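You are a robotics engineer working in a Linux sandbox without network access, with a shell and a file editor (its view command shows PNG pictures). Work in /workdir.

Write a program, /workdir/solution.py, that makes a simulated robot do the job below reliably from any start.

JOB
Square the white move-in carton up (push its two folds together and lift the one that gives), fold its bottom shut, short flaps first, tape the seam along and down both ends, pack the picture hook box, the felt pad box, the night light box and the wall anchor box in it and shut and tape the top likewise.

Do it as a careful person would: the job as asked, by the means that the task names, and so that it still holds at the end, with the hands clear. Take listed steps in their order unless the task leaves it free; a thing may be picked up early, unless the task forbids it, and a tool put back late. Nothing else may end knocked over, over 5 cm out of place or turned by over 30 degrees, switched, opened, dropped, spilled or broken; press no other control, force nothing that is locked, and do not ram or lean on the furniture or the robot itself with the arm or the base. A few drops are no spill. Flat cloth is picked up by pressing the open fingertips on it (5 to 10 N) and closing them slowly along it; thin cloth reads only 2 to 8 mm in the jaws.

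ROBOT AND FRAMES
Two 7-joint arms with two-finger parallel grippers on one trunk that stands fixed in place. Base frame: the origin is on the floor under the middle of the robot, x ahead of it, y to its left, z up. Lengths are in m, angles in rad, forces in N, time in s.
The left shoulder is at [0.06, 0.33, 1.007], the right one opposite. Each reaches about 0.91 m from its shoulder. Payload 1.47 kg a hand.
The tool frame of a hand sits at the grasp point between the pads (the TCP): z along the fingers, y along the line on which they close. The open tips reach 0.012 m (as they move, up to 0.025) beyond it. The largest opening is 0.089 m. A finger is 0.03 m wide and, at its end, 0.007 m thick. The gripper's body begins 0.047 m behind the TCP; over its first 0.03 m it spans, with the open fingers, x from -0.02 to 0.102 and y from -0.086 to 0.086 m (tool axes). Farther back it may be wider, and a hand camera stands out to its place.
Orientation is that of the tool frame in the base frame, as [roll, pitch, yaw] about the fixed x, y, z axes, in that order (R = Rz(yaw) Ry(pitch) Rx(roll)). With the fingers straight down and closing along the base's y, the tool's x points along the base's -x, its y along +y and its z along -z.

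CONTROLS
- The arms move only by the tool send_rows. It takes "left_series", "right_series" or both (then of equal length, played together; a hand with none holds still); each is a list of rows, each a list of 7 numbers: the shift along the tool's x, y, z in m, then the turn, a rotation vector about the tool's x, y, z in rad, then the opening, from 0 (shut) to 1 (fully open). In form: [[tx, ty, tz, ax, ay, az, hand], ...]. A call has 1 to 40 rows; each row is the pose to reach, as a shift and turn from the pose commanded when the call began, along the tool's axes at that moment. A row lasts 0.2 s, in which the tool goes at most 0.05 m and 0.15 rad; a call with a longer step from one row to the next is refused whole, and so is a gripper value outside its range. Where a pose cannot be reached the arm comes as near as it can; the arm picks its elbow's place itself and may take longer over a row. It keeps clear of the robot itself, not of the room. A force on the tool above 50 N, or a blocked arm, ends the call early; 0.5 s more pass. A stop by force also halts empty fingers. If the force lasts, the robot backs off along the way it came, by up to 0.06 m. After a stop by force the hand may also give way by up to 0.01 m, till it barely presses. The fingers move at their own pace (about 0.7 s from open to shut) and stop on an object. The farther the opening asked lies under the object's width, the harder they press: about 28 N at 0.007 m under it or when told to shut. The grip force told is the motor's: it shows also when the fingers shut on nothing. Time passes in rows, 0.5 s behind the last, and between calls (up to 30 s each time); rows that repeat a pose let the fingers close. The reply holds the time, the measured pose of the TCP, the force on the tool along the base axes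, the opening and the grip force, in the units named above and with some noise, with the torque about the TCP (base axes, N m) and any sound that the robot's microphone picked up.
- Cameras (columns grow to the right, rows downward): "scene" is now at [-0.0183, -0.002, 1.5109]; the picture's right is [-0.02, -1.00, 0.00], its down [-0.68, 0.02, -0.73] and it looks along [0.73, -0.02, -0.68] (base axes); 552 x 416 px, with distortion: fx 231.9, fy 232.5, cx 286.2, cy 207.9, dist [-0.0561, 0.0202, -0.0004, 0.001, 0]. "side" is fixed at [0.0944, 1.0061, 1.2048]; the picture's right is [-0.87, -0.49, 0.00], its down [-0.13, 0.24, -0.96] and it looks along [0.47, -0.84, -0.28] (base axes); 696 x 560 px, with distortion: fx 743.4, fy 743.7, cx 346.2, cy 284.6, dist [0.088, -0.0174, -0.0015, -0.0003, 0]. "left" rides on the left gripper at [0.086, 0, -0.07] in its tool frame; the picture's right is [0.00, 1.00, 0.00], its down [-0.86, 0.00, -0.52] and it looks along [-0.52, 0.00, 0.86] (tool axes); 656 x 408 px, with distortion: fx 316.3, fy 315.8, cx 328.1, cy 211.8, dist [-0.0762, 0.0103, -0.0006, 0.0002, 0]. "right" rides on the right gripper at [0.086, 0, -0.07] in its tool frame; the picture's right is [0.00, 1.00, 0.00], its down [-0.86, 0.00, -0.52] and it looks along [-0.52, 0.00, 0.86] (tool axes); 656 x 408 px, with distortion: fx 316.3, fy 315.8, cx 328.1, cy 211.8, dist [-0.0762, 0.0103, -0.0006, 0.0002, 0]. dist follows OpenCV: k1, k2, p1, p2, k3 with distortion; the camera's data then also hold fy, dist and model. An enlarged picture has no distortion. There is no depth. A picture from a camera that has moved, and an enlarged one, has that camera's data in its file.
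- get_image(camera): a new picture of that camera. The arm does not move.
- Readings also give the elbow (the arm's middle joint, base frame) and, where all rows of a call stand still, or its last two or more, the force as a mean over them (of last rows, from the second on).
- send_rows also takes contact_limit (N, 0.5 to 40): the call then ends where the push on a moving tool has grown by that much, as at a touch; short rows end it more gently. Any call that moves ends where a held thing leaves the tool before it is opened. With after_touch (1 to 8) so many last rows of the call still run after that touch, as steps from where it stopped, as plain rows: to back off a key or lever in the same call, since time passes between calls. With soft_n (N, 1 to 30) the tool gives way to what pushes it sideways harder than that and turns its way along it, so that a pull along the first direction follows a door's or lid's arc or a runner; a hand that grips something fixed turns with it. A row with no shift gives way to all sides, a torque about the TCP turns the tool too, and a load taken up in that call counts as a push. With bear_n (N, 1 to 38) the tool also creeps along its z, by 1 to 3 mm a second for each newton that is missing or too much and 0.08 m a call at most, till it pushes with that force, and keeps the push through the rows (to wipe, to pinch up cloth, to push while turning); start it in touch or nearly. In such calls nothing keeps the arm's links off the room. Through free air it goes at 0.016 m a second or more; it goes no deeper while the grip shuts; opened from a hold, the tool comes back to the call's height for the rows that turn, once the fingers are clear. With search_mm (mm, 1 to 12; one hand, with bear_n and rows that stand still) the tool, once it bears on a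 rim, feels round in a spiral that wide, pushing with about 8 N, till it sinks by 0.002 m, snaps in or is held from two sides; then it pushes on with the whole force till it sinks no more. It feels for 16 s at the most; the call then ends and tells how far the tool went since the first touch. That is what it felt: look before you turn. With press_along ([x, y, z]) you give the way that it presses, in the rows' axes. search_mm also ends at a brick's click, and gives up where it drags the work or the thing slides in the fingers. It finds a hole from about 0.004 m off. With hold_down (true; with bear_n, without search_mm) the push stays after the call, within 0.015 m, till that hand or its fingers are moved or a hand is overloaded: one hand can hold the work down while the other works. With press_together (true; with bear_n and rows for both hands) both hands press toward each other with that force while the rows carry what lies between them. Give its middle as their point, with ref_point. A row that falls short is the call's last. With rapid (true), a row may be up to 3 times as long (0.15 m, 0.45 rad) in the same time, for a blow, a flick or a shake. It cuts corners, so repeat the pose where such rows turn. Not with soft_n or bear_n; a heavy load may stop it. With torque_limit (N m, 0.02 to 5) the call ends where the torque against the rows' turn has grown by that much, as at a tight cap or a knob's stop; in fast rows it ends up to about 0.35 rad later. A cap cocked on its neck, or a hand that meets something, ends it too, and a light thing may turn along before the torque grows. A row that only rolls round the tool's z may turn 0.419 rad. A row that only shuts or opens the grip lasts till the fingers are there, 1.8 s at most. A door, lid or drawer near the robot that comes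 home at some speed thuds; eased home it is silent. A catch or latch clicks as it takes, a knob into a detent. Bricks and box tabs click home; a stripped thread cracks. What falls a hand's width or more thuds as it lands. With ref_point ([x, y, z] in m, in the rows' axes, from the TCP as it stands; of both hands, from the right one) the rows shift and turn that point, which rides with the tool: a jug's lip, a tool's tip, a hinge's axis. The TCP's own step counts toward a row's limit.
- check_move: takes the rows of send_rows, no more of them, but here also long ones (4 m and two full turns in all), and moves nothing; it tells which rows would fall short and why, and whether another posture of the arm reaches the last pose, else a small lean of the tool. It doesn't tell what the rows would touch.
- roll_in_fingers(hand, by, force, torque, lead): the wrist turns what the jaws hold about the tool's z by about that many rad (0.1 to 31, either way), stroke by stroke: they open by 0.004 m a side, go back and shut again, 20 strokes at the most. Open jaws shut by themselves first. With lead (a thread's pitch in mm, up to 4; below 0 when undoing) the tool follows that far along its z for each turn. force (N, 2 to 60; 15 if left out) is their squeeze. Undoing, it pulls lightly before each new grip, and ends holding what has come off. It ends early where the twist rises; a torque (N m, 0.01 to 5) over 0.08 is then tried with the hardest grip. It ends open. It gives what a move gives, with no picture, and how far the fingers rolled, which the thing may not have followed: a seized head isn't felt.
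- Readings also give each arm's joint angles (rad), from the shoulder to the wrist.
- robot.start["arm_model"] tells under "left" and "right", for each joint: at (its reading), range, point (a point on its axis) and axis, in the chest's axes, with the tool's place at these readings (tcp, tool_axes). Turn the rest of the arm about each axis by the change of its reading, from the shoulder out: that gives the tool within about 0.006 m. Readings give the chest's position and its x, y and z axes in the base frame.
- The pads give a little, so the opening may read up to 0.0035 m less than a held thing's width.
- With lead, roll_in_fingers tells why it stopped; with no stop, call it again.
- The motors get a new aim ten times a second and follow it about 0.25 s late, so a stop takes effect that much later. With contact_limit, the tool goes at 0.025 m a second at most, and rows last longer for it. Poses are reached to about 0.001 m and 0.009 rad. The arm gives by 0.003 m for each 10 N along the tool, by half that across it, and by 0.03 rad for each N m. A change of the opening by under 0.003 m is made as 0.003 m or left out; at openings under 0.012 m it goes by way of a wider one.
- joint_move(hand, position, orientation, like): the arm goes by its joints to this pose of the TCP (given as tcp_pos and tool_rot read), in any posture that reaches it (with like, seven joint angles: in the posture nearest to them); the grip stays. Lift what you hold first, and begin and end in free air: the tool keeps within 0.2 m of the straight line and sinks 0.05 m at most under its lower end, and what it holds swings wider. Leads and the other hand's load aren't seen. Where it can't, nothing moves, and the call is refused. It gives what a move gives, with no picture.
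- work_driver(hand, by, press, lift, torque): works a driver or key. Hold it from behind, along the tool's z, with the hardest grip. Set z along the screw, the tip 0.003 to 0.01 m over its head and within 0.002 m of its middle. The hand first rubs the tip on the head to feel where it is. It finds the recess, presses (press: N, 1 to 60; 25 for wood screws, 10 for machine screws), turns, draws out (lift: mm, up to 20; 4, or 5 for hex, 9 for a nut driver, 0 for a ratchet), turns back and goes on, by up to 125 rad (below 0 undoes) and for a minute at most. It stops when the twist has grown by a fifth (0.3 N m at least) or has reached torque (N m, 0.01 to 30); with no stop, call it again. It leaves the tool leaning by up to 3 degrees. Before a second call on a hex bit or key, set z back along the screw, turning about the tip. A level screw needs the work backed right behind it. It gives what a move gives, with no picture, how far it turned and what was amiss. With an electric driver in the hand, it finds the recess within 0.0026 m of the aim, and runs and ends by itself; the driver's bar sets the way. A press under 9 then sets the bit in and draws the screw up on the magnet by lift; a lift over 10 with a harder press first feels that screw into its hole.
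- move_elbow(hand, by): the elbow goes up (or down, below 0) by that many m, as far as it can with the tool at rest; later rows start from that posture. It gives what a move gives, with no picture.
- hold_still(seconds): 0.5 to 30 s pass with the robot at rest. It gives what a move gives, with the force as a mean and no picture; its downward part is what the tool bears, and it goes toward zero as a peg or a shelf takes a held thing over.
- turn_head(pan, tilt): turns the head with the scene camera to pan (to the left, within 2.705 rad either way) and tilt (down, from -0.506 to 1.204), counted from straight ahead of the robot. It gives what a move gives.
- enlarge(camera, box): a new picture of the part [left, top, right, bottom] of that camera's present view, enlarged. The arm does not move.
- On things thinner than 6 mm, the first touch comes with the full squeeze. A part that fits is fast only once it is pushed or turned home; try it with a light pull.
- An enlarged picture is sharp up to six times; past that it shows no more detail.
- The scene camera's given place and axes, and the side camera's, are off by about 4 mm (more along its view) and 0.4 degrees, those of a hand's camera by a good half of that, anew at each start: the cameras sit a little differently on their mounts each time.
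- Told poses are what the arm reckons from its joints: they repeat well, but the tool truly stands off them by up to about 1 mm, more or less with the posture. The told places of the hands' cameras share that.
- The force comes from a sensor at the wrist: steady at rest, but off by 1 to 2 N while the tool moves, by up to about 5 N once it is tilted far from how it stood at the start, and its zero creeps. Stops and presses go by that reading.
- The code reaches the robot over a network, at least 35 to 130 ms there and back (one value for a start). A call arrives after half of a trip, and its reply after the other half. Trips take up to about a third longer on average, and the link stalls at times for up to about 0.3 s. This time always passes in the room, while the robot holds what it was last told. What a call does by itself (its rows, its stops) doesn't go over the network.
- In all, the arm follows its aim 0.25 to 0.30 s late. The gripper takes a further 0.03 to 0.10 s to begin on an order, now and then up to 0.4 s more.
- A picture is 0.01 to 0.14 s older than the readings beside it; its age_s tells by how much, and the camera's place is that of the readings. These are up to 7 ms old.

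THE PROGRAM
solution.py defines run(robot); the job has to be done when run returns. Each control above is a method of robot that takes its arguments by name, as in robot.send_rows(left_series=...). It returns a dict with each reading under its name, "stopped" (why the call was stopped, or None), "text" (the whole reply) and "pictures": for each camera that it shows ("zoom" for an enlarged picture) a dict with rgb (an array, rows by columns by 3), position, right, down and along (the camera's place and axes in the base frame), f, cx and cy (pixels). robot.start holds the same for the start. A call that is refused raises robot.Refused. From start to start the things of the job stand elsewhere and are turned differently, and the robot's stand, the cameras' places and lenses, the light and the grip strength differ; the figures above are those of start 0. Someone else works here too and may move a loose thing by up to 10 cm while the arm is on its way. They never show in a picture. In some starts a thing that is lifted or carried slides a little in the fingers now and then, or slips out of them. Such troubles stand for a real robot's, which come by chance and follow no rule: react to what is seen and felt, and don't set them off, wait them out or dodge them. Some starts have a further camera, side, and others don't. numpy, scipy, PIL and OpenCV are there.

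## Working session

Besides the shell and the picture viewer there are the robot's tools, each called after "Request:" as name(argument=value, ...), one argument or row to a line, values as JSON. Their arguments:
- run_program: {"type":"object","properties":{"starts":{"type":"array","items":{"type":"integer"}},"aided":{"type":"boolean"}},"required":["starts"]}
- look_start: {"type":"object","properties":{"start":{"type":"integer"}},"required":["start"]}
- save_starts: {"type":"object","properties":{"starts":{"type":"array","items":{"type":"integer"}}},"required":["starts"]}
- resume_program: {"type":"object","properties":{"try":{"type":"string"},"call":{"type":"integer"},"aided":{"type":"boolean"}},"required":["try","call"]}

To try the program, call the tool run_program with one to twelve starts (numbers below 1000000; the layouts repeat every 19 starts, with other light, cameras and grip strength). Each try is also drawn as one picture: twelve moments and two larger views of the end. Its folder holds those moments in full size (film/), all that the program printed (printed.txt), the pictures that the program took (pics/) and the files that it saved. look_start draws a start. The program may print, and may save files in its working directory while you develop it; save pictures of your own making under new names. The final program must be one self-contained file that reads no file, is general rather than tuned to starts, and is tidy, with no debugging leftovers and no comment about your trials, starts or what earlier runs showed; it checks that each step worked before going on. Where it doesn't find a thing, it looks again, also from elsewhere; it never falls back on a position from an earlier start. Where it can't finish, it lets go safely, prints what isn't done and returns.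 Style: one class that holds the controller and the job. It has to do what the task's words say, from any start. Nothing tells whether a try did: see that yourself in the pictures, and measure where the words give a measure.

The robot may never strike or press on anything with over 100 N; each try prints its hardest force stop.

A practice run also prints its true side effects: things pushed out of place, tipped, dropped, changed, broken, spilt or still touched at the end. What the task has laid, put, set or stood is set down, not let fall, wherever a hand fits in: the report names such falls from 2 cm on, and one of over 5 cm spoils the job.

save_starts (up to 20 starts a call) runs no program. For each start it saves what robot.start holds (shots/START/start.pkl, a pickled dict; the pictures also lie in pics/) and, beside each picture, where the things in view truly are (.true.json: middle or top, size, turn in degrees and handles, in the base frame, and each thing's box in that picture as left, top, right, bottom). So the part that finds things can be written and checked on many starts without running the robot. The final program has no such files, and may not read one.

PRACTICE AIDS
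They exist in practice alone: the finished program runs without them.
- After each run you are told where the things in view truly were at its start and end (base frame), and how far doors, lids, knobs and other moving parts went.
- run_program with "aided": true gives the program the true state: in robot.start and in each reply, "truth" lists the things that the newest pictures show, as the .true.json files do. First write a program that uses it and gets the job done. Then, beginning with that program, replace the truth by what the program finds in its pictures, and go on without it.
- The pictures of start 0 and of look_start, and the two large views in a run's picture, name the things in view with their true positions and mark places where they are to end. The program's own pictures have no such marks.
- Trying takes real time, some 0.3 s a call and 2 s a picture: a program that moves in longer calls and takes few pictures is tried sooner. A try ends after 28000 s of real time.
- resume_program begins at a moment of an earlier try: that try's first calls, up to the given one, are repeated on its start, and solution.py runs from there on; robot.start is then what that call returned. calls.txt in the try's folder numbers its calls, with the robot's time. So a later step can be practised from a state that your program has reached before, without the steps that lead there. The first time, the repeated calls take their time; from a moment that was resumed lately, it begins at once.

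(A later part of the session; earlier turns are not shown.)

```bash
cd /workdir && sed -n 1,360p src/d_job.py
```

```text
    # Squaring the carton up

    def survey(self):
        self.park(*HANDS, height=1.0)
        self.call("turn_head", pan=-0.12, tilt=0.87)
        self.look_around()
        self.carton = self.calibrate(self.find_flat())
        self.gun = self.find_gun()
        self.map_table(self.carton)

    def calibrate(self, flat):
        """Correct the scene camera by the hand camera's nearer view of the flat carton."""
        for _ in range(3):
            self.travel({"right": Pose(point(flat, z=0.98) - 0.05 * AHEAD, leaning(-AHEAD, 20, AHEAD), OPEN)}, 1.0)
            near, seen = fit_edges(self.picture("get_image", camera="right"), FLAT_EDGES, flat, 0.035, 4)
            self.park("right", height=1.0)
            before, flat = flat, self.fit_flat(flat)
            if seen > 0.6 and apart(flat, before) < 0.004:
                self.correct_sight(point(flat, z=FLAT_TOP), point(near, z=FLAT_TOP))
                return near
        raise Trouble("the cameras do not agree on the flat carton")

    def hover(self, stances, height, find):
        """Bring the hands to their stances over the carton, and follow it if it is not where it was."""
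        for _ in range(3):
            before = self.carton
            self.travel(stances(before), height)
            if apart(find(), before) < 0.012 and abs(self.carton.yaw - before.yaw) < 6:
                return self.carton
        raise Trouble("the carton does not stay in its place")

    @staticmethod
    def squaring_hands(flat):
        """The hand that stops the one fold and the hand that lifts the other."""
        return HANDS if sin(flat.yaw) < 0 else HANDS[::-1]

    @staticmethod
    def stopping(flat, angle, squeeze):
        """Shut fingers against the fold that stays down; they lean away as the wall comes up."""
        way = heading(flat.yaw)
        lean, rise = np.interp(angle, [45, 75, 100], [15, 42, 50]), np.interp(angle, [45, 80, 100], [0, 0.032, 0.045])
        edge = point(flat, -FLAT[0] / 2, z=TABLE + 0.0035 + rise) - 0.02 * AHEAD
        edge += way * (squeeze + rise * math.tan(math.radians(90 - max(angle, 45))))
        return tips_at(edge - 0.007 * (way * cos(lean) + UP * sin(lean)), leaning(-way, lean, AHEAD))

    @staticmethod
    def lifting(flat, angle, squeeze):
        """Open fingers astride the fold that gives, on its arc."""
        way, gap, lean = heading(flat.yaw), 0.05, 20
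        fold = point(flat, (LENGTH - WIDTH) / 2 + WIDTH * cos(angle), z=TABLE + CARD + WIDTH * sin(angle))
        drop = np.interp(angle, [25, 70, 85, 100], [-0.0008, 0.0135, 0.0135, 0.017])
        slope = min(sin(lean) / cos(lean), cos(angle) / sin(angle))
        edge = fold - 0.02 * AHEAD - UP * drop + way * (CARD * sin(angle) - max(drop, 0.0) * slope)
        edge -= squeeze * (way * cos(min(angle, 45)) + UP * sin(min(angle, 45)) * (angle > 10))
        return tips_at(edge - (way * cos(lean) - UP * sin(lean)) * gap / 2, leaning(way, lean, AHEAD), gap)

    @staticmethod
    def dragging(flat, height):
        axes = leaning(-AHEAD, 8, heading(wrap(flat.yaw + 90, 180)))
        return tips_at(point(flat, z=FLAT_TOP + height), axes, OPEN)

    def flat_spot(self, flat):
        """Where the flat carton leaves room for a hand at each fold."""
        stop, lifter = self.squaring_hands(flat)
        body = patch(-FLAT[0] / 2, FLAT[0] / 2, -FLAT[1] / 2, FLAT[1] / 2)
        near = 0.02 * np.sign(sin(flat.yaw))
        zones = np.vstack([body, patch(-FLAT[0] / 2 - 0.04, -FLAT[0] / 2, -FLAT[1] / 2, FLAT[1] / 2),
                           patch(FLAT[0] / 2, FLAT[0] / 2 + 0.065, near - 0.02, near + 0.02)])

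        def poses(place):
            return [(stop, self.stopping(place, 2, -0.015)), (lifter, self.lifting(place, 2, -0.015)),
                    (lifter, self.lifting(place, 110, 0.0)), (lifter, self.lifting(place, 133, 0.0)),
                    *self.clamp(self.lying(place), LENGTH, TABLE + 0.1, 60 if stop == "left" else -30).items()]

        square = 90 * np.sign(sin(flat.yaw))
        wish = flat._replace(yaw=square + wrap(flat.yaw - square))
        foot = patch(-FLAT[0] / 2 - 0.02, 0.1, -0.05, 0.05)
        return self.best_spot(wish, square + np.arange(-20, 21, 4), zones, foot, poses, body)

    def make_room(self):
        """Press on the flat carton and slide it clear of its neighbours."""
        for _ in range(4):
            spot = self.flat_spot(self.carton)
            self.travel({"right": self.dragging(self.carton, 0.1)}, 0.95)
            flat = self.fit_flat(self.carton)
            if apart(flat, self.carton) > 0.02:
                self.park("right", height=0.95)
                self.carton = self.find_flat()
                continue
            self.go("right", self.dragging(flat, 0.015))
            self.tare("right")
            if not self.touch("right", -0.03 * UP):
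                raise Trouble("the flat carton is not under the hand")
            self.hold_down("right", 7.0, give=0.0004)
            height = self.aim["right"].at[2] - self.dragging(flat, 0.0).at[2]
            flat = flat._replace(yaw=spot.yaw + wrap(flat.yaw - spot.yaw))
            self.go("right", *(self.dragging(between(flat, spot, share), height) for share in (0.25, 0.5, 0.75, 1.0)),
                    speed=EASY, turn=0.05)
            self.go("right", self.dragging(spot, 0.02), speed=EASY)
            self.go("right", shifted(self.lifting(spot, 2, -0.015), 0.15 * UP))
            self.carton = self.fit_flat(spot)
            if apart(self.carton, spot) < 0.012 and abs(wrap(self.carton.yaw - spot.yaw)) < 4:
                return
        raise Trouble("the flat carton does not slide clear")

    def square_up(self):
        """Square the carton, and again from where it has sunk to if it does not stay up."""
        for _ in range(4):
            angle = self.find_tube()
            if angle > 70:
                self.bottom_near = self.squaring_hands(self.carton)[0] == "left"
                return
            if angle == 2:
                self.carton = self.fit_flat(self.carton)
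                self.make_room()
            self.lift_fold(self.carton, angle)
        raise Trouble("the carton does not stay square")

    def lift_fold(self, flat, start):
        """Push the folds together, lift the one that gives and bend the creases past square."""
        stop, lifter = self.squaring_hands(flat)
        way = heading(flat.yaw)
        stances = {stop: self.stopping(flat, 2, -0.014), lifter: self.lifting(flat, 2, -0.014)}
        self.travel({hand: shifted(pose, 0.17 * UP) for hand, pose in stances.items()}, 0.96)
        if start == 2 and apart(self.fit_flat(flat), flat) > 0.008:
            raise Trouble("the flat carton has been moved")
        self.move({hand: [shifted(pose, 0.008 * UP)] for hand, pose in stances.items()})
        self.tare(*HANDS)
        errors = {}
        for hand, pose in stances.items():
            self.touch(hand, -0.022 * UP)
            error = self.pose(hand).at[2] - touching(TABLE * UP, UP, pose.axes, pose.gap).at[2]
            errors[hand] = UP * error * (abs(error) < 0.003)
            self.nudge(hand, 0.003 * UP)

        def play(angles, squeezes, speed):
            self.move({stop: [shifted(self.stopping(flat, *step), errors[stop]) for step in zip(angles, squeezes)],
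                       lifter: [shifted(self.lifting(flat, *step), errors[lifter]) for step in zip(angles, squeezes)]},
                      speed)

        play([start] * 3, [-0.014, 0.0, 0.007], SLOW)
        for first, last in ((2, 10), (10, 20), (20, 35), (35, 55), (55, 75), (75, 103)):
            if last > start:
                angles = np.linspace(max(first, start), last, 6)[1:]
                play(angles, np.interp(angles, [20, 60], [0.007, 0.0]), EASY)
            if np.linalg.norm(self.force(lifter)) > 30:
                raise Trouble("the fold does not give")
        self.move({stop: [within_reach(stop, shifted(self.aim[stop], (UP - way) * 0.04 * step)) for step in range(1, 6)],
                   lifter: [self.lifting(flat, angle, 0.0) for angle in (106, 111, 118, 125, 131)]}, EASY)
        self.wait(5)
        self.go(lifter, *(self.lifting(flat, angle, 0.0) for angle in range(125, 84, -8)),
                shifted(self.lifting(flat, 80, -0.01), 0.04 * UP), speed=EASY)
        self.nudge(lifter, 0.06 * UP + 0.12 * way, FAST)

    # Turning it over

    @staticmethod
    def lying(flat, angle=80):
        """The middle of the squared carton, with its yaw from left to right."""
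        return Place(*point(flat, (cos(angle) - 1) * WIDTH / 2)[:2], wrap(flat.yaw + 90, 180) - 90)

    @staticmethod
    def clamp(place, span, z, pitch, squeeze=0.0):
        """The hands on two opposite walls: the left is a pivot, the right's two fingers do the turning."""
        way = heading(place.yaw)
        wrist = UP * cos(pitch) - heading(place.yaw + 90) * sin(pitch)
        pivot, turner = leaning(-way, 28, -way), frame(-way * sin(26) - wrist * cos(26), way)
        middle, half = point(place, z=z), (span + 2 * CARD) / 2 - squeeze
        return {"left": tips_at(middle - way * half + 0.012 * pivot[:, 0], pivot),
                "right": tips_at(middle + way * half + 0.012 * turner[:, 0], turner, 0.06)}

    def roll(self, start, end, span, heights, pitches):
        """Clamp the carton between the hands, lift it, give it a quarter turn and set it down."""
        def play(steps, speed):
            poses = [self.clamp(place, span, z, pitch, squeeze) for place, z, pitch, squeeze in steps]
            self.move({hand: [pose[hand] for pose in poses] for hand in HANDS}, speed)

        def clamped():
            return min(abs(self.force(hand) @ heading(start.yaw)) for hand in HANDS) > 4.0

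        (low, high, rest), (first, last) = heights, pitches
        self.travel(self.clamp(start, span, low + 0.17, np.clip(first, 0, 45), -0.035), low + 0.19)
        self.move({hand: [within_reach(hand, pose)] for hand, pose in self.clamp(start, span, low + 0.1, first, -0.03).items()})
        play([(start, low, first, -0.025)], FAST)
        self.tare(*HANDS)
        play([(start, low, first, 0.008)], 0.006)
        if not clamped():
            raise Trouble("the carton is not between the hands")
        play([(start, high, first, 0.008)] + [(between(start, end, share), high, first + (last - first) * share, 0.008)
                                              for share in np.linspace(0, 1, 10)[1:]], 0.02)
        if not clamped():
            raise Trouble("the carton has left the hands")
        play([(end, rest + 0.01, last, 0.008)], EASY)
        play([(end, rest, last, 0.008), (end, rest, last, -0.004), (end, rest, last, -0.025)], SLOW)
        above = self.clamp(end, span, rest + 0.17, np.clip(last, 0, 45), -0.04)
        self.move({hand: [shifted(self.aim[hand], 0.03 * UP), within_reach(hand, above[hand])] for hand in HANDS})
        self.carton = end

    def work_spot(self, middle):
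        """Where both hands can shut and tape the carton whose walls have their middle at this height."""
        def poses(place):
            top = middle + HEIGHT / 2
            needed = [("left", self.holding_strip(place, top)), ("left", self.holding_seam(place, top)),
                      ("left", self.folding_long("left", place, middle, 85)),
                      ("right", self.taping(place, 0.15, top + 0.03, 0)), ("right", self.taping(place, -0.135, top, NEAR_LEAN)),
                      *self.clamp(place._replace(yaw=place.yaw - 90), WIDTH, middle, -30).items()]
            if middle == UPRIGHT:
                return needed + [("left", self.packing(place, box, height)) for box in BOXES[:2] for height in (0.0, 0.17)]
            return needed + [("left", self.beside_long("left", place, middle)),
                             *((hand, self.folding_short(hand, place, middle, angle)) for hand in HANDS for angle in (0, 110))]

        foot = patch(-LENGTH / 2, LENGTH / 2, -WIDTH / 2, WIDTH / 2)
        hands = (patch(-0.08, 0.08, 0.0, WIDTH / 2 + 0.055) if middle == UPRIGHT
                 else patch(-0.03, 0.03, -WIDTH / 2 - 0.055, WIDTH / 2 + 0.055))
        zones = np.vstack([foot, hands, patch(0.0, LENGTH / 2 + 0.09, -0.03, 0.03)])
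        return self.best_spot(Place(0.56, -0.16, -22), range(-34, -9, 4), zones, foot * 0.85, poses)

    @staticmethod
    def pinching(hand, place, middle, depth, gap, angle=0.0):
        """A hand astride the rim of the long flap on its side, which is bent outward by this angle."""
        way, outward = heading(place.yaw), heading(place.yaw + 90) * SIDES[hand]
        flap, skew = UP * cos(angle) + outward * sin(angle), 0.45 if hand == "left" else 0.0
        hinge = point(place, z=middle + HEIGHT / 2) + outward * WIDTH / 2
        return tips_at(hinge + flap * (FLAP - depth), frame(way * skew - flap, way), gap)

    def stand_up(self):
        """Roll the squared carton onto its top flaps."""
        angle = self.find_tube()
        lying, spot = self.lying(self.carton, angle), self.work_spot(ON_FLAPS)
        first = 60 if self.bottom_near else -30

        def poses(place):
            return [*self.clamp(place, LENGTH, ON_FLAPS + 0.035, 30 - first).items(),
                    ("right", self.pinching("right", place, ON_FLAPS, 0.0, 0.0))]

        zones = np.array([heading(angle) * 0.135 for angle in range(0, 360, 15)])
        foot = patch(-LENGTH / 2, LENGTH / 2, -WIDTH / 2, WIDTH / 2)
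        end = self.best_spot(spot._replace(yaw=-80), range(-100, -69, 5), zones, foot, poses)
        self.roll(lying, end, LENGTH, (TABLE + (WIDTH + CARD) / 2, 0.902, ON_FLAPS), (first, 30 - first))
        self.park("left")

    def swing_round(self):
        """Take the carton by a flap and slide it round until its seam points at the robot."""
        def pinching(place, depth, gap):
            return self.pinching("right", place, ON_FLAPS, depth, gap)

        spot = self.work_spot(ON_FLAPS)
        for _ in range(3):
            start = self.hover(lambda place: {"right": pinching(place, -0.03, 0.04)}, 1.05, self.find_open_tube)
            self.go("right", pinching(start, -0.02, 0.04), pinching(start, 0.025, 0.04), speed=EASY)
            if self.grip("right", 0.0) > 0.002:
                self.go("right", *(pinching(between(start, spot, share), 0.025, 0.0)
                                   for share in np.linspace(0, 1, 9)[1:]), speed=0.008, turn=0.05)
                self.carton = spot
            self.grip("right", 0.03)
            self.nudge("right", 0.06 * UP)
            self.travel({"right": self.folding_short("right", spot, ON_FLAPS, 0, 0.11, 0.02)}, 1.045)
            self.find_open_tube()
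            if apart(self.carton, spot) < 0.02 and abs(self.carton.yaw - spot.yaw) < 5:
                return
        raise Trouble("the carton does not slide round")

    def turn_upright(self):
        """Two quarter turns, by way of standing on an end."""
        spot = self.work_spot(UPRIGHT)
        end = spot._replace(yaw=spot.yaw - 90)
        if self.middle == ON_FLAPS:
            start = self.find_carton(ON_FLAPS, SHUT)
            self.roll(start._replace(yaw=start.yaw - 90), end, WIDTH, (ON_FLAPS, 0.92, ON_END), (60, -30))
            self.middle = ON_END
        self.roll(end, end, WIDTH, (ON_END, 0.878, UPRIGHT), (60, -30))
        self.middle, self.carton = UPRIGHT, spot

    # Folding the flaps

    @staticmethod
    def on_flap(hinge, outward, angle, radius, off, axes, side=1):
        """Shut fingers on the outer face (side -1: the inner) of a flap that is folded in by this angle."""
        normal = (outward * cos(angle) + UP * sin(angle)) * side
        return touching(hinge + radius * (UP * cos(angle) - outward * sin(angle)) + normal * (CARD / 2 + off),
                        normal, axes)

    def folding_short(self, hand, place, middle, angle, radius=0.05, off=0.0):
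        """The right hand takes the far short flap, the left hand the near one."""
        sign, leans = (1, [-0.25, 0.03, 0.03]) if hand == "right" else (-1, [0.35, 0.35, 0.1])
        lean = np.interp(angle, [20, 80, 150], leans)
        outward = heading(place.yaw) * sign
        axes = frame(-UP - outward * lean + heading(place.yaw + 90) * sign * 0.13, outward)
        hinge = point(place, sign * LENGTH / 2, 0.0, middle + SHORT_HINGE)
        return self.on_flap(hinge, outward, angle, radius, off, axes)

    def folding_long(self, hand, place, middle, angle, radius=0.05, off=0.0, along=0.0):
        sign, back = (1, 0.45) if hand == "left" else (-1, 0.0)
        outward = heading(place.yaw + 90) * sign
        hinge = point(place, along, sign * WIDTH / 2, middle + HEIGHT / 2)
        lean = np.clip(12 - angle, 26.5, 45)
        axes = frame(-UP * cos(lean) - outward * sin(lean) + 0.9 * back * heading(place.yaw), outward)
        return self.on_flap(hinge, outward, angle, radius, off, axes)

    def beside_long(self, hand, place, middle, height=0.0):
        """A hand outside the long flap on its side, however far that is spread."""
        step = (0, 0.03, 0.075) if middle == ON_FLAPS else (SPREAD[hand], 0.1 if hand == "right" else 0.07, 0.01)
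        return shifted(self.folding_long(hand, place, middle, *step), height * UP)

    @staticmethod
    def holding_short(place, along, z, gap=OPEN):
        """The right hand with its fingertips in line with the seam, out of the left long flap's way."""
        outward = heading(place.yaw - 90)
        return touching(point(place, along, -0.038, z), UP, leaning(outward, 12, outward), gap)

    @staticmethod
    def holding_seam(place, z):
        """Open jaws with a fingertip on each long flap, near the end where the tape comes last."""
        way = heading(place.yaw)
        return touching(point(place, -0.05, 0.0, z), UP, leaning(-way, 28, way), 0.06)

    @staticmethod
    def holding_strip(place, z):
        """Shut fingers on the left long flap, out of the gun's way."""
        return touching(point(place, -0.02, 0.058, z), UP, leaning(heading(place.yaw + 90), 35, heading(place.yaw)))

    def fold_short_flaps(self):
        """Bend the bottom's short flaps in turn; the idle hand keeps the carton from sliding."""
        def poses(hand, *steps):
            return [self.folding_short(hand, self.carton, ON_FLAPS, *step) for step in steps]

        self.hover(lambda place: {hand: self.folding_short(hand, place, ON_FLAPS, 0, 0.11, 0.014) for hand in HANDS},
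                   ON_FLAPS + 0.18, lambda: self.find_carton(ON_FLAPS, ALL_UP, LONG_UP, shears=(-8, -4, 0, 4, 8)))
        for hand, idle in (HANDS[::-1], HANDS):
            self.move({hand: poses(hand, (0, 0.055, 0.014)), idle: poses(idle, (0, -0.008, 0.014))}, 0.02)
            self.tare(hand)
            self.move({hand: poses(hand, (0, 0.055)), idle: poses(idle, (0, -0.008))}, SLOW)
            self.go(hand, *poses(hand, *((angle, 0.052) for angle in np.linspace(10, 110, 11))), speed=0.008)
            self.dwell(hand, 6)
            self.go(hand, *poses(hand, *((angle,) for angle in np.linspace(110, 45, 5)), (25, 0.06, 0.01)), speed=EASY)
            self.move({hand: poses(hand, (0, 0.055, 0.014)), idle: poses(idle, (0, -0.008, 0.014))}, 0.02)
        self.move({hand: [within_reach(hand, poses(hand, (0, 0.11, 0.014))[0])] for hand in HANDS})

    def dwell(self, hand, seconds):
        """Hold a flap bent until its crease has set."""
        self.wait(seconds)
        if np.linalg.norm(self.force(hand)) < 1.0:
            raise Trouble("a flap has slipped from under the finger")

    def crease_short_flaps(self):
        """Press both short flaps so far into the empty carton that they spring back no higher than its rim."""
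        def play(steps, speed):
            self.move({hand: [self.folding_short(hand, self.carton, ON_FLAPS, *step) for step in steps]
                       for hand in HANDS}, speed)

        self.hover(lambda place: {hand: self.folding_short(hand, place, ON_FLAPS, 0, 0.11, 0.014) for hand in HANDS},
                   ON_FLAPS + 0.16, lambda: self.find_carton(ON_FLAPS, LONG_UP))
        play([(20, 0.1), (50, 0.052)], 0.02)
        play([(angle, 0.052) for angle in np.linspace(60, 156, 10)], 0.008)
        self.wait(10)
        play([(angle,) for angle in np.linspace(156, 70, 6)] + [(20, 0.1)], EASY)

    def pin_short_flaps(self):
        """Fold the top's near flap, then the far one with jaws so wide that they end up holding both down."""
```

```bash
cd /workdir && sed -n 361,700p src/d_job.py; cat src/e_run.py
```

```text
        def near(place, angle, radius=0.046, off=0.0):
            outward = -heading(place.yaw)
            hinge = point(place, -LENGTH / 2, 0.028, UPRIGHT + SHORT_HINGE)
            return self.on_flap(hinge, outward, angle, radius, off, leaning(outward, 38, outward))

        def far(angle, radius=0.064, off=0.0):
            off += CARD / 2
            return self.holding_short(place, (LENGTH - OPEN) / 2 - radius * sin(angle) + off * cos(angle),
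                                      UPRIGHT + SHORT_HINGE + radius * cos(angle) + off * sin(angle))

        stack = FLOOR + BOXES[0].height + BOXES[2].height
        place = self.hover(lambda place: {"left": shifted(near(place, 0, 0.11, 0.03), 0.06 * heading(place.yaw + 90)),
                                          "right": self.holding_short(place, 0.05, UPRIGHT + 0.17, 0.0)},
                           UPRIGHT + 0.2, lambda: self.find_carton(UPRIGHT, SHORT_UP, (None, 55, None, 0), (None, 55, None, 55)))
        self.tare(*HANDS)
        if self.flaps[1] == 0:
            self.go("right", self.holding_short(place, 0.05, stack + 0.015, 0.0), speed=0.025)
            self.go("right", self.holding_short(place, 0.05, stack + 0.002, 0.0), speed=SLOW)
            self.hold_down("right", 10.0, 0.0004)
        self.go("left", near(place, 0, 0.055, 0.02), speed=0.02)
        self.go("left", *(near(place, angle) for angle in range(0, 101, 10)), speed=0.008)
        self.press("left", -UP, 8.0, 0.008)
        self.go("right", self.holding_short(place, 0.05, UPRIGHT + 0.15, 0.0), far(0, 0.1, 0.014), speed=0.03)
        self.grip("right", OPEN)
        self.go("right", far(0, 0.064, 0.014), speed=EASY)
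        self.go("right", *(far(angle) for angle in range(0, 97, 8)), speed=0.008)
        self.hold_down("right", 13.0, 0.0006)
        self.go("left", near(place, 70, 0.046, 0.02), near(place, 0, 0.11, 0.03), speed=0.02)
        self.travel({"left": shifted(self.beside_long("left", place, UPRIGHT, 0.11), 0.1 * heading(place.yaw + 150))}, 1.0)
        self.go("left", self.beside_long("left", place, UPRIGHT, 0.08))

    def fold_long_flap(self, hand, along):
        def poses(*angles):
            return [self.folding_long(hand, self.carton, self.middle, angle, np.interp(angle, [0, 45], [0.062, 0.048]), 0.0, along)
                    for angle in angles]

        self.go(hand, self.beside_long(hand, self.carton, self.middle))
        self.tare(hand)
        self.go(hand, *poses(*range(SPREAD[hand], 0, 10) if self.middle == UPRIGHT else (), 0), speed=EASY)
        for angles in ((10, 20), (30, 40), (55, 70, 85, 95)):
            self.go(hand, *poses(*angles), speed=0.008)
            if np.linalg.norm(self.force(hand)) > 22:
                raise Trouble("a long flap catches on the short ones")

    def fold_long_flaps(self):
        """Fold the long flaps over the short ones and end with the left hand on both."""
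        middle, top = self.middle, self.middle + HEIGHT / 2 + CARD / 2
        if middle == UPRIGHT and not self.top_folded:
            self.pin_short_flaps()
        else:
            self.hover(lambda place: {hand: self.beside_long(hand, place, middle, 0.11) for hand in HANDS}, middle + 0.18,
                       lambda: self.find_carton(middle, LONG_UP, AJAR, SHUT))
        place = self.carton
        if middle == ON_FLAPS:
            self.go("right", self.folding_long("right", place, middle, 0, -0.008, 0.03))
            self.go("right", self.folding_long("right", place, middle, 0, -0.008), speed=0.008)
        self.fold_long_flap("left", 0.0)
        self.hold_down("left", 18.0)
        if middle == UPRIGHT:
            self.top_folded = True
            self.nudge("right", 0.1 * UP, 0.02)
            self.go("right", self.beside_long("right", place, middle, 0.12))
        self.fold_long_flap("right", 0.05)
        self.go("left", self.folding_long("left", place, middle, 50, 0.06, 0.04), speed=EASY)
        self.travel({"left": self.holding_seam(place, top + 0.075)}, top + 0.1)
        self.tare("left")
        self.go("left", self.holding_seam(place, top + 0.003), speed=0.008)
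        self.hold_down("left", 12.0)
        self.go("right", self.folding_long("right", place, middle, 60, 0.05, 0.05, 0.05), self.beside_long("right", place, middle, 0.13))
        self.hold_down("left", 16.0)

    # Packing

    def spread_long_flaps(self):
        """Bend the long flaps outward so that a hand fits in; each holds the carton down for the other."""
        def pinch(depth, gap, angle=0.0):
            return self.pinching("left", self.carton, UPRIGHT, depth, gap, angle)

        def push(angle, radius=0.052, off=0.0):
            outward = heading(self.carton.yaw - 90)
            hinge = point(self.carton, 0.0, -WIDTH / 2, UPRIGHT + HEIGHT / 2)
            return self.on_flap(hinge, outward, -angle, radius, off, leaning(outward, 5 + angle / 8, outward), side=-1)

        self.hover(lambda place: {"left": within_reach("left", pinch(-0.03, 0.04)),
                                  "right": shifted(push(0, 0.12), heading(place.yaw - 90) * 0.1)},
                   0.98, lambda: self.find_carton(UPRIGHT, ALL_UP, SHORT_UP))
        self.go("left", pinch(-0.02, 0.04), pinch(0.035, 0.04), speed=EASY)
        if self.grip("left", 0.0) < 0.002:
            raise Trouble("the left long flap is not in the jaws")
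        self.go("right", push(0, 0.11, 0.012), push(0, 0.055, 0.012), speed=0.02)
        self.tare("right")
        self.go("right", *(push(angle) for angle in np.linspace(0, 112, 13)), speed=0.008)
        self.go("left", *(pinch(0.035, 0.0, angle) for angle in range(10, 61, 10)), speed=EASY, turn=0.07)
        self.dwell("right", 5)
        self.go("left", *(pinch(0.035, 0.0, angle) for angle in (45, 30, 18)), speed=EASY, turn=0.07)
        self.go("right", *(push(angle) for angle in range(100, 39, -15)), push(30, 0.06, 0.01), push(20, 0.11), speed=EASY)
        self.grip("left", 0.03)
        self.go("left", pinch(-0.03, 0.03, 18), speed=0.02)
        self.park(*HANDS, height=0.98)

    @staticmethod
    def box_hold(box, turn=0, pitch=BOX_PITCH):
        """The hand on a box, seen from the middle of its underside; turned by 90, it takes the ends."""
        span = box.length if turn % 180 else box.width
        return touching(UP * max(0.003, box.height - 0.026), UP, leaning(-heading(turn), pitch, heading(turn)), span)

    def packing(self, place, box, height, lean=None):
        """The left hand with a box so high above its place in the carton, as it rests on its near edge."""
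        index = BOXES.index(box)
        along, least = STACKS[index % 2]
        lean = max(least, lean or 0)
        axes = frame(UP * cos(lean) - heading(place.yaw) * sin(lean), heading(place.yaw - 90))
        edge = point(place, along, -0.02, FLOOR + sum(under.height for under in BOXES[index % 2:index:2]) + height)
        return joined(Pose(edge + axes[:, 1] * box.width / 2, axes), self.box_hold(box))._replace(gap=None)

    def choose_hold(self, box, place):
        """The hand, turn and pitch to take a box with: those for packing if there is reach and room."""
        def spare(choice):
            pose = joined(lying_pose(place, BOARD), self.box_hold(box, *choice[1:]))
            return min(spare_reach(choice[0], pose), spare_room(self.carton, pose))

        for hands, turns, pitch in ((["left"], (0, 180), BOX_PITCH), (HANDS, (0, 180), 35),
                                    (HANDS, (0, 90, 180, 270), 35), (HANDS, (0, 90, 180, 270), 50)):
            best = max(((hand, turn, pitch) for hand in hands for turn in turns), key=spare)
            if spare(best) > 0.008:
                return best
        raise Trouble(f"the {box.name} lies out of reach")

    def take_box(self, box):
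        """Find a box, look again from above, grip it and lift it; returns the hand and its hold."""
        for _ in range(4):
            guess = place = self.find_box(box)
            hand, turn, pitch = self.choose_hold(box, place)
            hold = self.box_hold(box, turn, pitch)
            wide = hold._replace(gap=min(OPEN, hold.gap + 0.024))

            def above(height):
                pose = joined(lying_pose(place, BOARD), wide)
                return within_reach(hand, shifted(pose, height * unit(UP - pose.axes[:, 2])))

            self.travel({hand: above(0.12)}, 0.98)
            place, seen = self.fit_box(self.picture("get_image", camera=hand), box, guess, 0.018)
            if seen > 0.75:
                self.go(hand, above(0.04))
                self.tare(hand)
                if not self.touch(hand, above(0.0).at - self.aim[hand].at, 4.0):
                    if abs(self.grip(hand, hold.gap - 0.005) - hold.gap) < 0.004:
                        self.held[hand] = box
                        self.correct_sight(point(guess, z=BOARD + box.height), point(place, z=BOARD + box.height))
                        self.go(hand, *(above(height)._replace(gap=None) for height in (0.04, 0.12)), speed=0.02)
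                        return hand, turn, pitch
                self.grip(hand, wide.gap)
                self.go(hand, above(0.12))
            self.park(hand, height=0.98)
        raise Trouble(f"the {box.name} is not to be had")

    def set_down(self, hand, pose):
        """Lower the box that a hand holds until it rests, at about this pose, and open the jaws a little."""
        self.tare(hand)
        blocked = self.send(self.rows({hand: [shifted(pose, 0.012 * UP)]}, 0.005, 0.05), contact_limit=5.0)
        if blocked or not self.touch(hand, -0.035 * UP):
            raise Trouble(f"the {self.held[hand].name} does not come to rest where it should")
        self.held[hand] = None
        self.grip(hand, min(OPEN, self.pose(hand).gap + 0.0095))

    def put_aside(self, hand):
        """Put the box that a hand holds on a free spot from where the left hand can pack it."""
        def poses(place):
            return [(hand, joined(lying_pose(place, TABLE), self.box_grip)),
                    ("left", joined(lying_pose(place, TABLE), self.box_hold(self.held[hand])))]

        zones = patch(-0.07, 0.07, -0.07, 0.07)
        spot = self.best_spot(Place(0.55, 0.15, -20), range(-80, 41, 20), zones, zones, poses)
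        goal = poses(spot)[0][1]._replace(gap=None)
        self.travel({hand: shifted(goal, 0.06 * UP)}, 0.98)
        self.set_down(hand, goal)
        self.nudge(hand, 0.08 * UP)
        self.park(hand, height=0.98)

    def pack(self, box):
        for _ in range(3):
            self.find_carton(UPRIGHT, SHORT_UP)
            self.map_table()
            hand, turn, pitch = self.take_box(box)
            self.box_grip = self.box_hold(box, turn, pitch)
            if pitch == BOX_PITCH:
                break
            self.put_aside(hand)
        else:
            raise Trouble(f"the {box.name} stays out of reach")
        self.nudge("left", (0.99 - self.aim["left"].at[2]) * UP, FAST)
        place = self.find_carton(UPRIGHT, SHORT_UP)
        self.travel({"left": self.packing(place, box, 0.2, 15)}, 0.99)
        self.go("left", self.packing(place, box, 0.175, 12))
        self.set_down("left", self.packing(place, box, 0.0))
        self.nudge("left", 0.04 * UP)
        self.go("left", self.packing(place, box, 0.2, 15), speed=0.025)
        self.picture("get_image", camera="left")
        self.park("left", height=0.99)

    # Taping

    def gripping_gun(self, gun, height, gap, tilt=0.0):
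        turn = Rotation.from_euler("x", tilt, degrees=True).as_matrix()
        tilted = Pose(GUN_RIM - turn @ GUN_RIM + height * UP, turn)
        return joined(joined(lying_pose(gun), tilted), self.gun_hold)._replace(gap=gap)

    def taping(self, place, along, z, lean):
        """The hand that has the gun's roller here, with the handle leaning toward the near end."""
        axes = frame(heading(place.yaw - 90), heading(place.yaw) * sin(lean) - UP * cos(lean))
        return joined(Pose(point(place, along, 0.0, z) - axes @ ROLLER, axes), self.gun_hold)

    def take_gun(self):
        self.gun_hold = GUN_HOLD
        for _ in range(3):
            self.travel({"right": self.gripping_gun(self.gun, 0.13, 0.06)}, 1.03)
            gun, seen = fit_edges(self.picture("get_image", camera="right"), GUN_EDGES, self.gun, 0.02, 6)
            if seen > 0.5:
                self.go("right", self.gripping_gun(gun, 0.04, 0.06))
                self.tare("right")
                self.go("right", self.gripping_gun(gun, 0.0, 0.06), speed=EASY)
                if abs(self.grip("right", 0.0) - 0.023) < 0.005:
                    if not self.gun_home:
                        self.correct_sight(point(self.gun, z=TABLE + 0.055), point(gun, z=TABLE + 0.055))
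                    self.gun, self.gun_home, self.held["right"] = gun, self.gun_home or gun, GUN
                    self.first_roll = self.find_roll()
                    return
                self.grip("right", 0.06)
                self.nudge("right", 0.1 * UP)
            self.park("right")
            self.gun = self.find_gun()
        raise Trouble("the tape gun is not to be had")

    def gun_way(self, place):
        """From lying at a place to hanging by the carton. Lifted level, the gun would sag in the jaws."""
        nearer = Place(min(place.x, 0.67), max(place.y, -0.55), -35.0)
        poses = [self.gripping_gun(between(place, nearer, share), height, 0.0, tilt) for share, height, tilt in (
            (0.0, 0.0, 0), (0.1, 0.001, 0), (0.7, 0.001, 0), (0.8, 0.001, 15), (0.9, 0.001, 30), (1.0, 0.001, 45), (1.0, 0.1, 65))]
        return poses + [self.taping(self.carton._replace(x=nearer.x - 0.09, y=nearer.y + 0.08), 0.0, self.middle + 0.11, 0)]

    def put_gun_back(self):
        *low, raised, hanging = self.gun_way(self.gun_home)
        self.go("right", hanging, raised, shifted(low[-1], 0.02 * UP), speed=0.03, turn=0.09)
        self.held["right"] = None
        self.go("right", *low[::-1], speed=EASY, turn=0.07)
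        self.grip("right", 0.06)
        self.nudge("right", 0.12 * UP, FAST)
        self.gun = self.gun_home

    def lay_tape(self):
        """Roll the tape up the far wall, along the seam and down the near wall, and cut it."""
        place, way = self.carton, heading(self.carton.yaw)
        top, end = self.middle + HEIGHT / 2 + CARD / 2, (LENGTH + CARD) / 2 + ROLLER_RADIUS

        def roll(*steps):
            self.go("right", *(self.taping(place, *step) for step in steps), speed=0.006, turn=0.05)

        def bear(direction, give):
            """Press the roller on; returns where it is aimed for that, along the seam and in height."""
            if not self.press("right", direction, 4.0, 0.035, give):
                raise Trouble("the gun's roller does not meet the carton")
            for _ in range(3):      # A push across the handle pries the jaws, so the force may level off.
                if self.force("right") @ direction < 5.5:
                    self.nudge("right", direction * 2.5 * give, SLOW)
            gun = joined(self.aim["right"], inverse(self.gun_hold))
            aimed = gun.at + gun.axes @ ROLLER
            return local(place, aimed)[0], aimed[2]

        def listen(stretch):
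            if "rip" not in self.sounds:
                raise Trouble(f"no tape comes off on the {stretch}")
            self.sounds = self.sounds.replace("rip", "")

        self.go("right", *self.gun_way(self.gun), speed=0.03, turn=0.09)
        self.check_hold()
        self.go("right", self.taping(place, end + 0.014, top + 0.04, 0), speed=0.03)
        self.go("right", self.taping(place, end + 0.014, top - TAPE_END, 0), speed=0.02)
        self.hold_down("left", 16.0)
        self.check_hold()
        roll((end + 0.01, top - TAPE_END, 0))
        self.tare("right")
        self.sounds = ""
        far, _ = bear(-way, 0.0012)
        roll((far, top, 0))
        listen("far wall")
        clear = top + ROLLER_RADIUS + 0.003
        roll((far + 0.004, top + 0.007, 0), (far, clear, 0), (far - 0.012, clear, 0))
        for along in (0.08, 0.03):
            _, height = bear(-UP, 0.0005)
            roll((along, height, 0))
        listen("seam")
        self.go("left", shifted(self.aim["left"], 0.03 * UP)._replace(gap=0.07), speed=EASY)
        self.go("left", self.holding_strip(place, top + 0.03))
        self.tare("left")
        self.go("left", self.holding_strip(place, top), speed=0.008)
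        self.hold_down("left", 16.0)
        self.check_hold()
        roll((0.025, height, 0), (-0.02, height, 15), (-0.075, height - 0.002, NEAR_LEAN))
        _, height = bear(-UP, 0.001)
        near = -end - 0.006
        roll((near + 0.02, height, NEAR_LEAN))
        listen("seam")
        roll((near + 0.008, top + 0.009, NEAR_LEAN), (near, top + 0.004, NEAR_LEAN), (near, top - 0.006, NEAR_LEAN))
        near, _ = bear(way, 0.0008)
        roll((near, top - TAPE_END, NEAR_LEAN))
        listen("near wall")
        self.sounds = ""
        for lean in (50, 46, 43, 40, 37):
            if "snap" not in self.sounds:
                roll((near, top - TAPE_END + 0.008, lean))
        roll((near - 0.025, top - TAPE_END, 50))
        if "snap" not in self.sounds:
            raise Trouble("the tape is not cut")
        self.move({"right": [self.taping(place, near - 0.025, top + 0.04, 40)],
                   "left": [within_reach("left", self.holding_strip(place, top + 0.1))]}, 0.02)
        self.park("left")

    def check_tape(self):
        """Look whether tape lies along the whole seam and down the near wall."""
        place, top = self.find_carton(self.middle, SHUT), self.middle + HEIGHT / 2 + CARD
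        spots = [point(place, along, 0.0, top) for along in np.linspace(-0.1, 0.1, 11)]
        spots += [point(place, -LENGTH / 2 - CARD, 0.0, top - drop) for drop in (0.015, 0.025, 0.035)]
        picture = self.look_at(point(place, z=self.middle), 0.2)
        if colours(sample(picture["rgb"], project(picture, spots)))["orange"].mean() < 0.9:
            raise Trouble("the tape does not lie all along the seam")

    def seal(self):
        self.fold_long_flaps()
        self.take_gun()
        self.find_carton(self.middle, SHUT)
        self.lay_tape()
        self.put_gun_back()
        self.park("right")
        self.check_tape()

    # The whole job

    def withdraw(self):
        """Put down what the hands hold, let go of the carton and park."""
        def put_down(hand):
            if self.held[hand]:
                self.nudge(hand, max(0.0, self.middle + 0.25 - self.aim[hand].at[2]) * UP, 0.02)
                self.put_gun_back() if self.held[hand] == GUN else self.put_aside(hand)

        def let_go(hand):
            if not self.held[hand]:
                self.grip(hand, min(OPEN, self.pose(hand).gap + 0.015))
                self.go(hand, within_reach(hand, shifted(self.aim[hand], 0.06 * UP)), speed=EASY)
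                self.park(hand)

        for action in (put_down, let_go):
            for hand in HANDS[::-1]:
                with contextlib.suppress(Trouble, self.robot.Refused):
                    action(hand)

    def attempt(self, step):
        """Do a step; if it fails, let go and begin it anew from what is then seen."""
        for tries_left in (3, 2, 1, 0):
            try:
                return step()
            except (Trouble, self.robot.Refused) as trouble:
                print(f"Trouble: {trouble}")
                self.withdraw()
                if not tries_left:
                    raise

    def stages(self):
        return [("squaring the carton up", [self.survey, self.square_up]),
                ("folding the bottom's short flaps", [self.stand_up, self.swing_round, self.fold_short_flaps, self.crease_short_flaps]),
                ("shutting and taping the bottom", [self.seal]),
                ("turning the carton upright", [self.turn_upright, self.spread_long_flaps]),
                *((f"packing the {box.name}", [partial(self.pack, box)]) for box in BOXES),
                ("shutting and taping the top", [self.seal])]

    def do_job(self):
        stages = self.stages()
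        for index, (_, steps) in enumerate(stages):
            try:
                for step in steps:
                    self.attempt(step)
            except (Trouble, self.robot.Refused):
                print("Not done: " + "; ".join(name for name, _ in stages[index:]) + ".")
                return
        print("The carton is packed and taped.")


def run(robot):
    CartonJob(robot).do_job()
```

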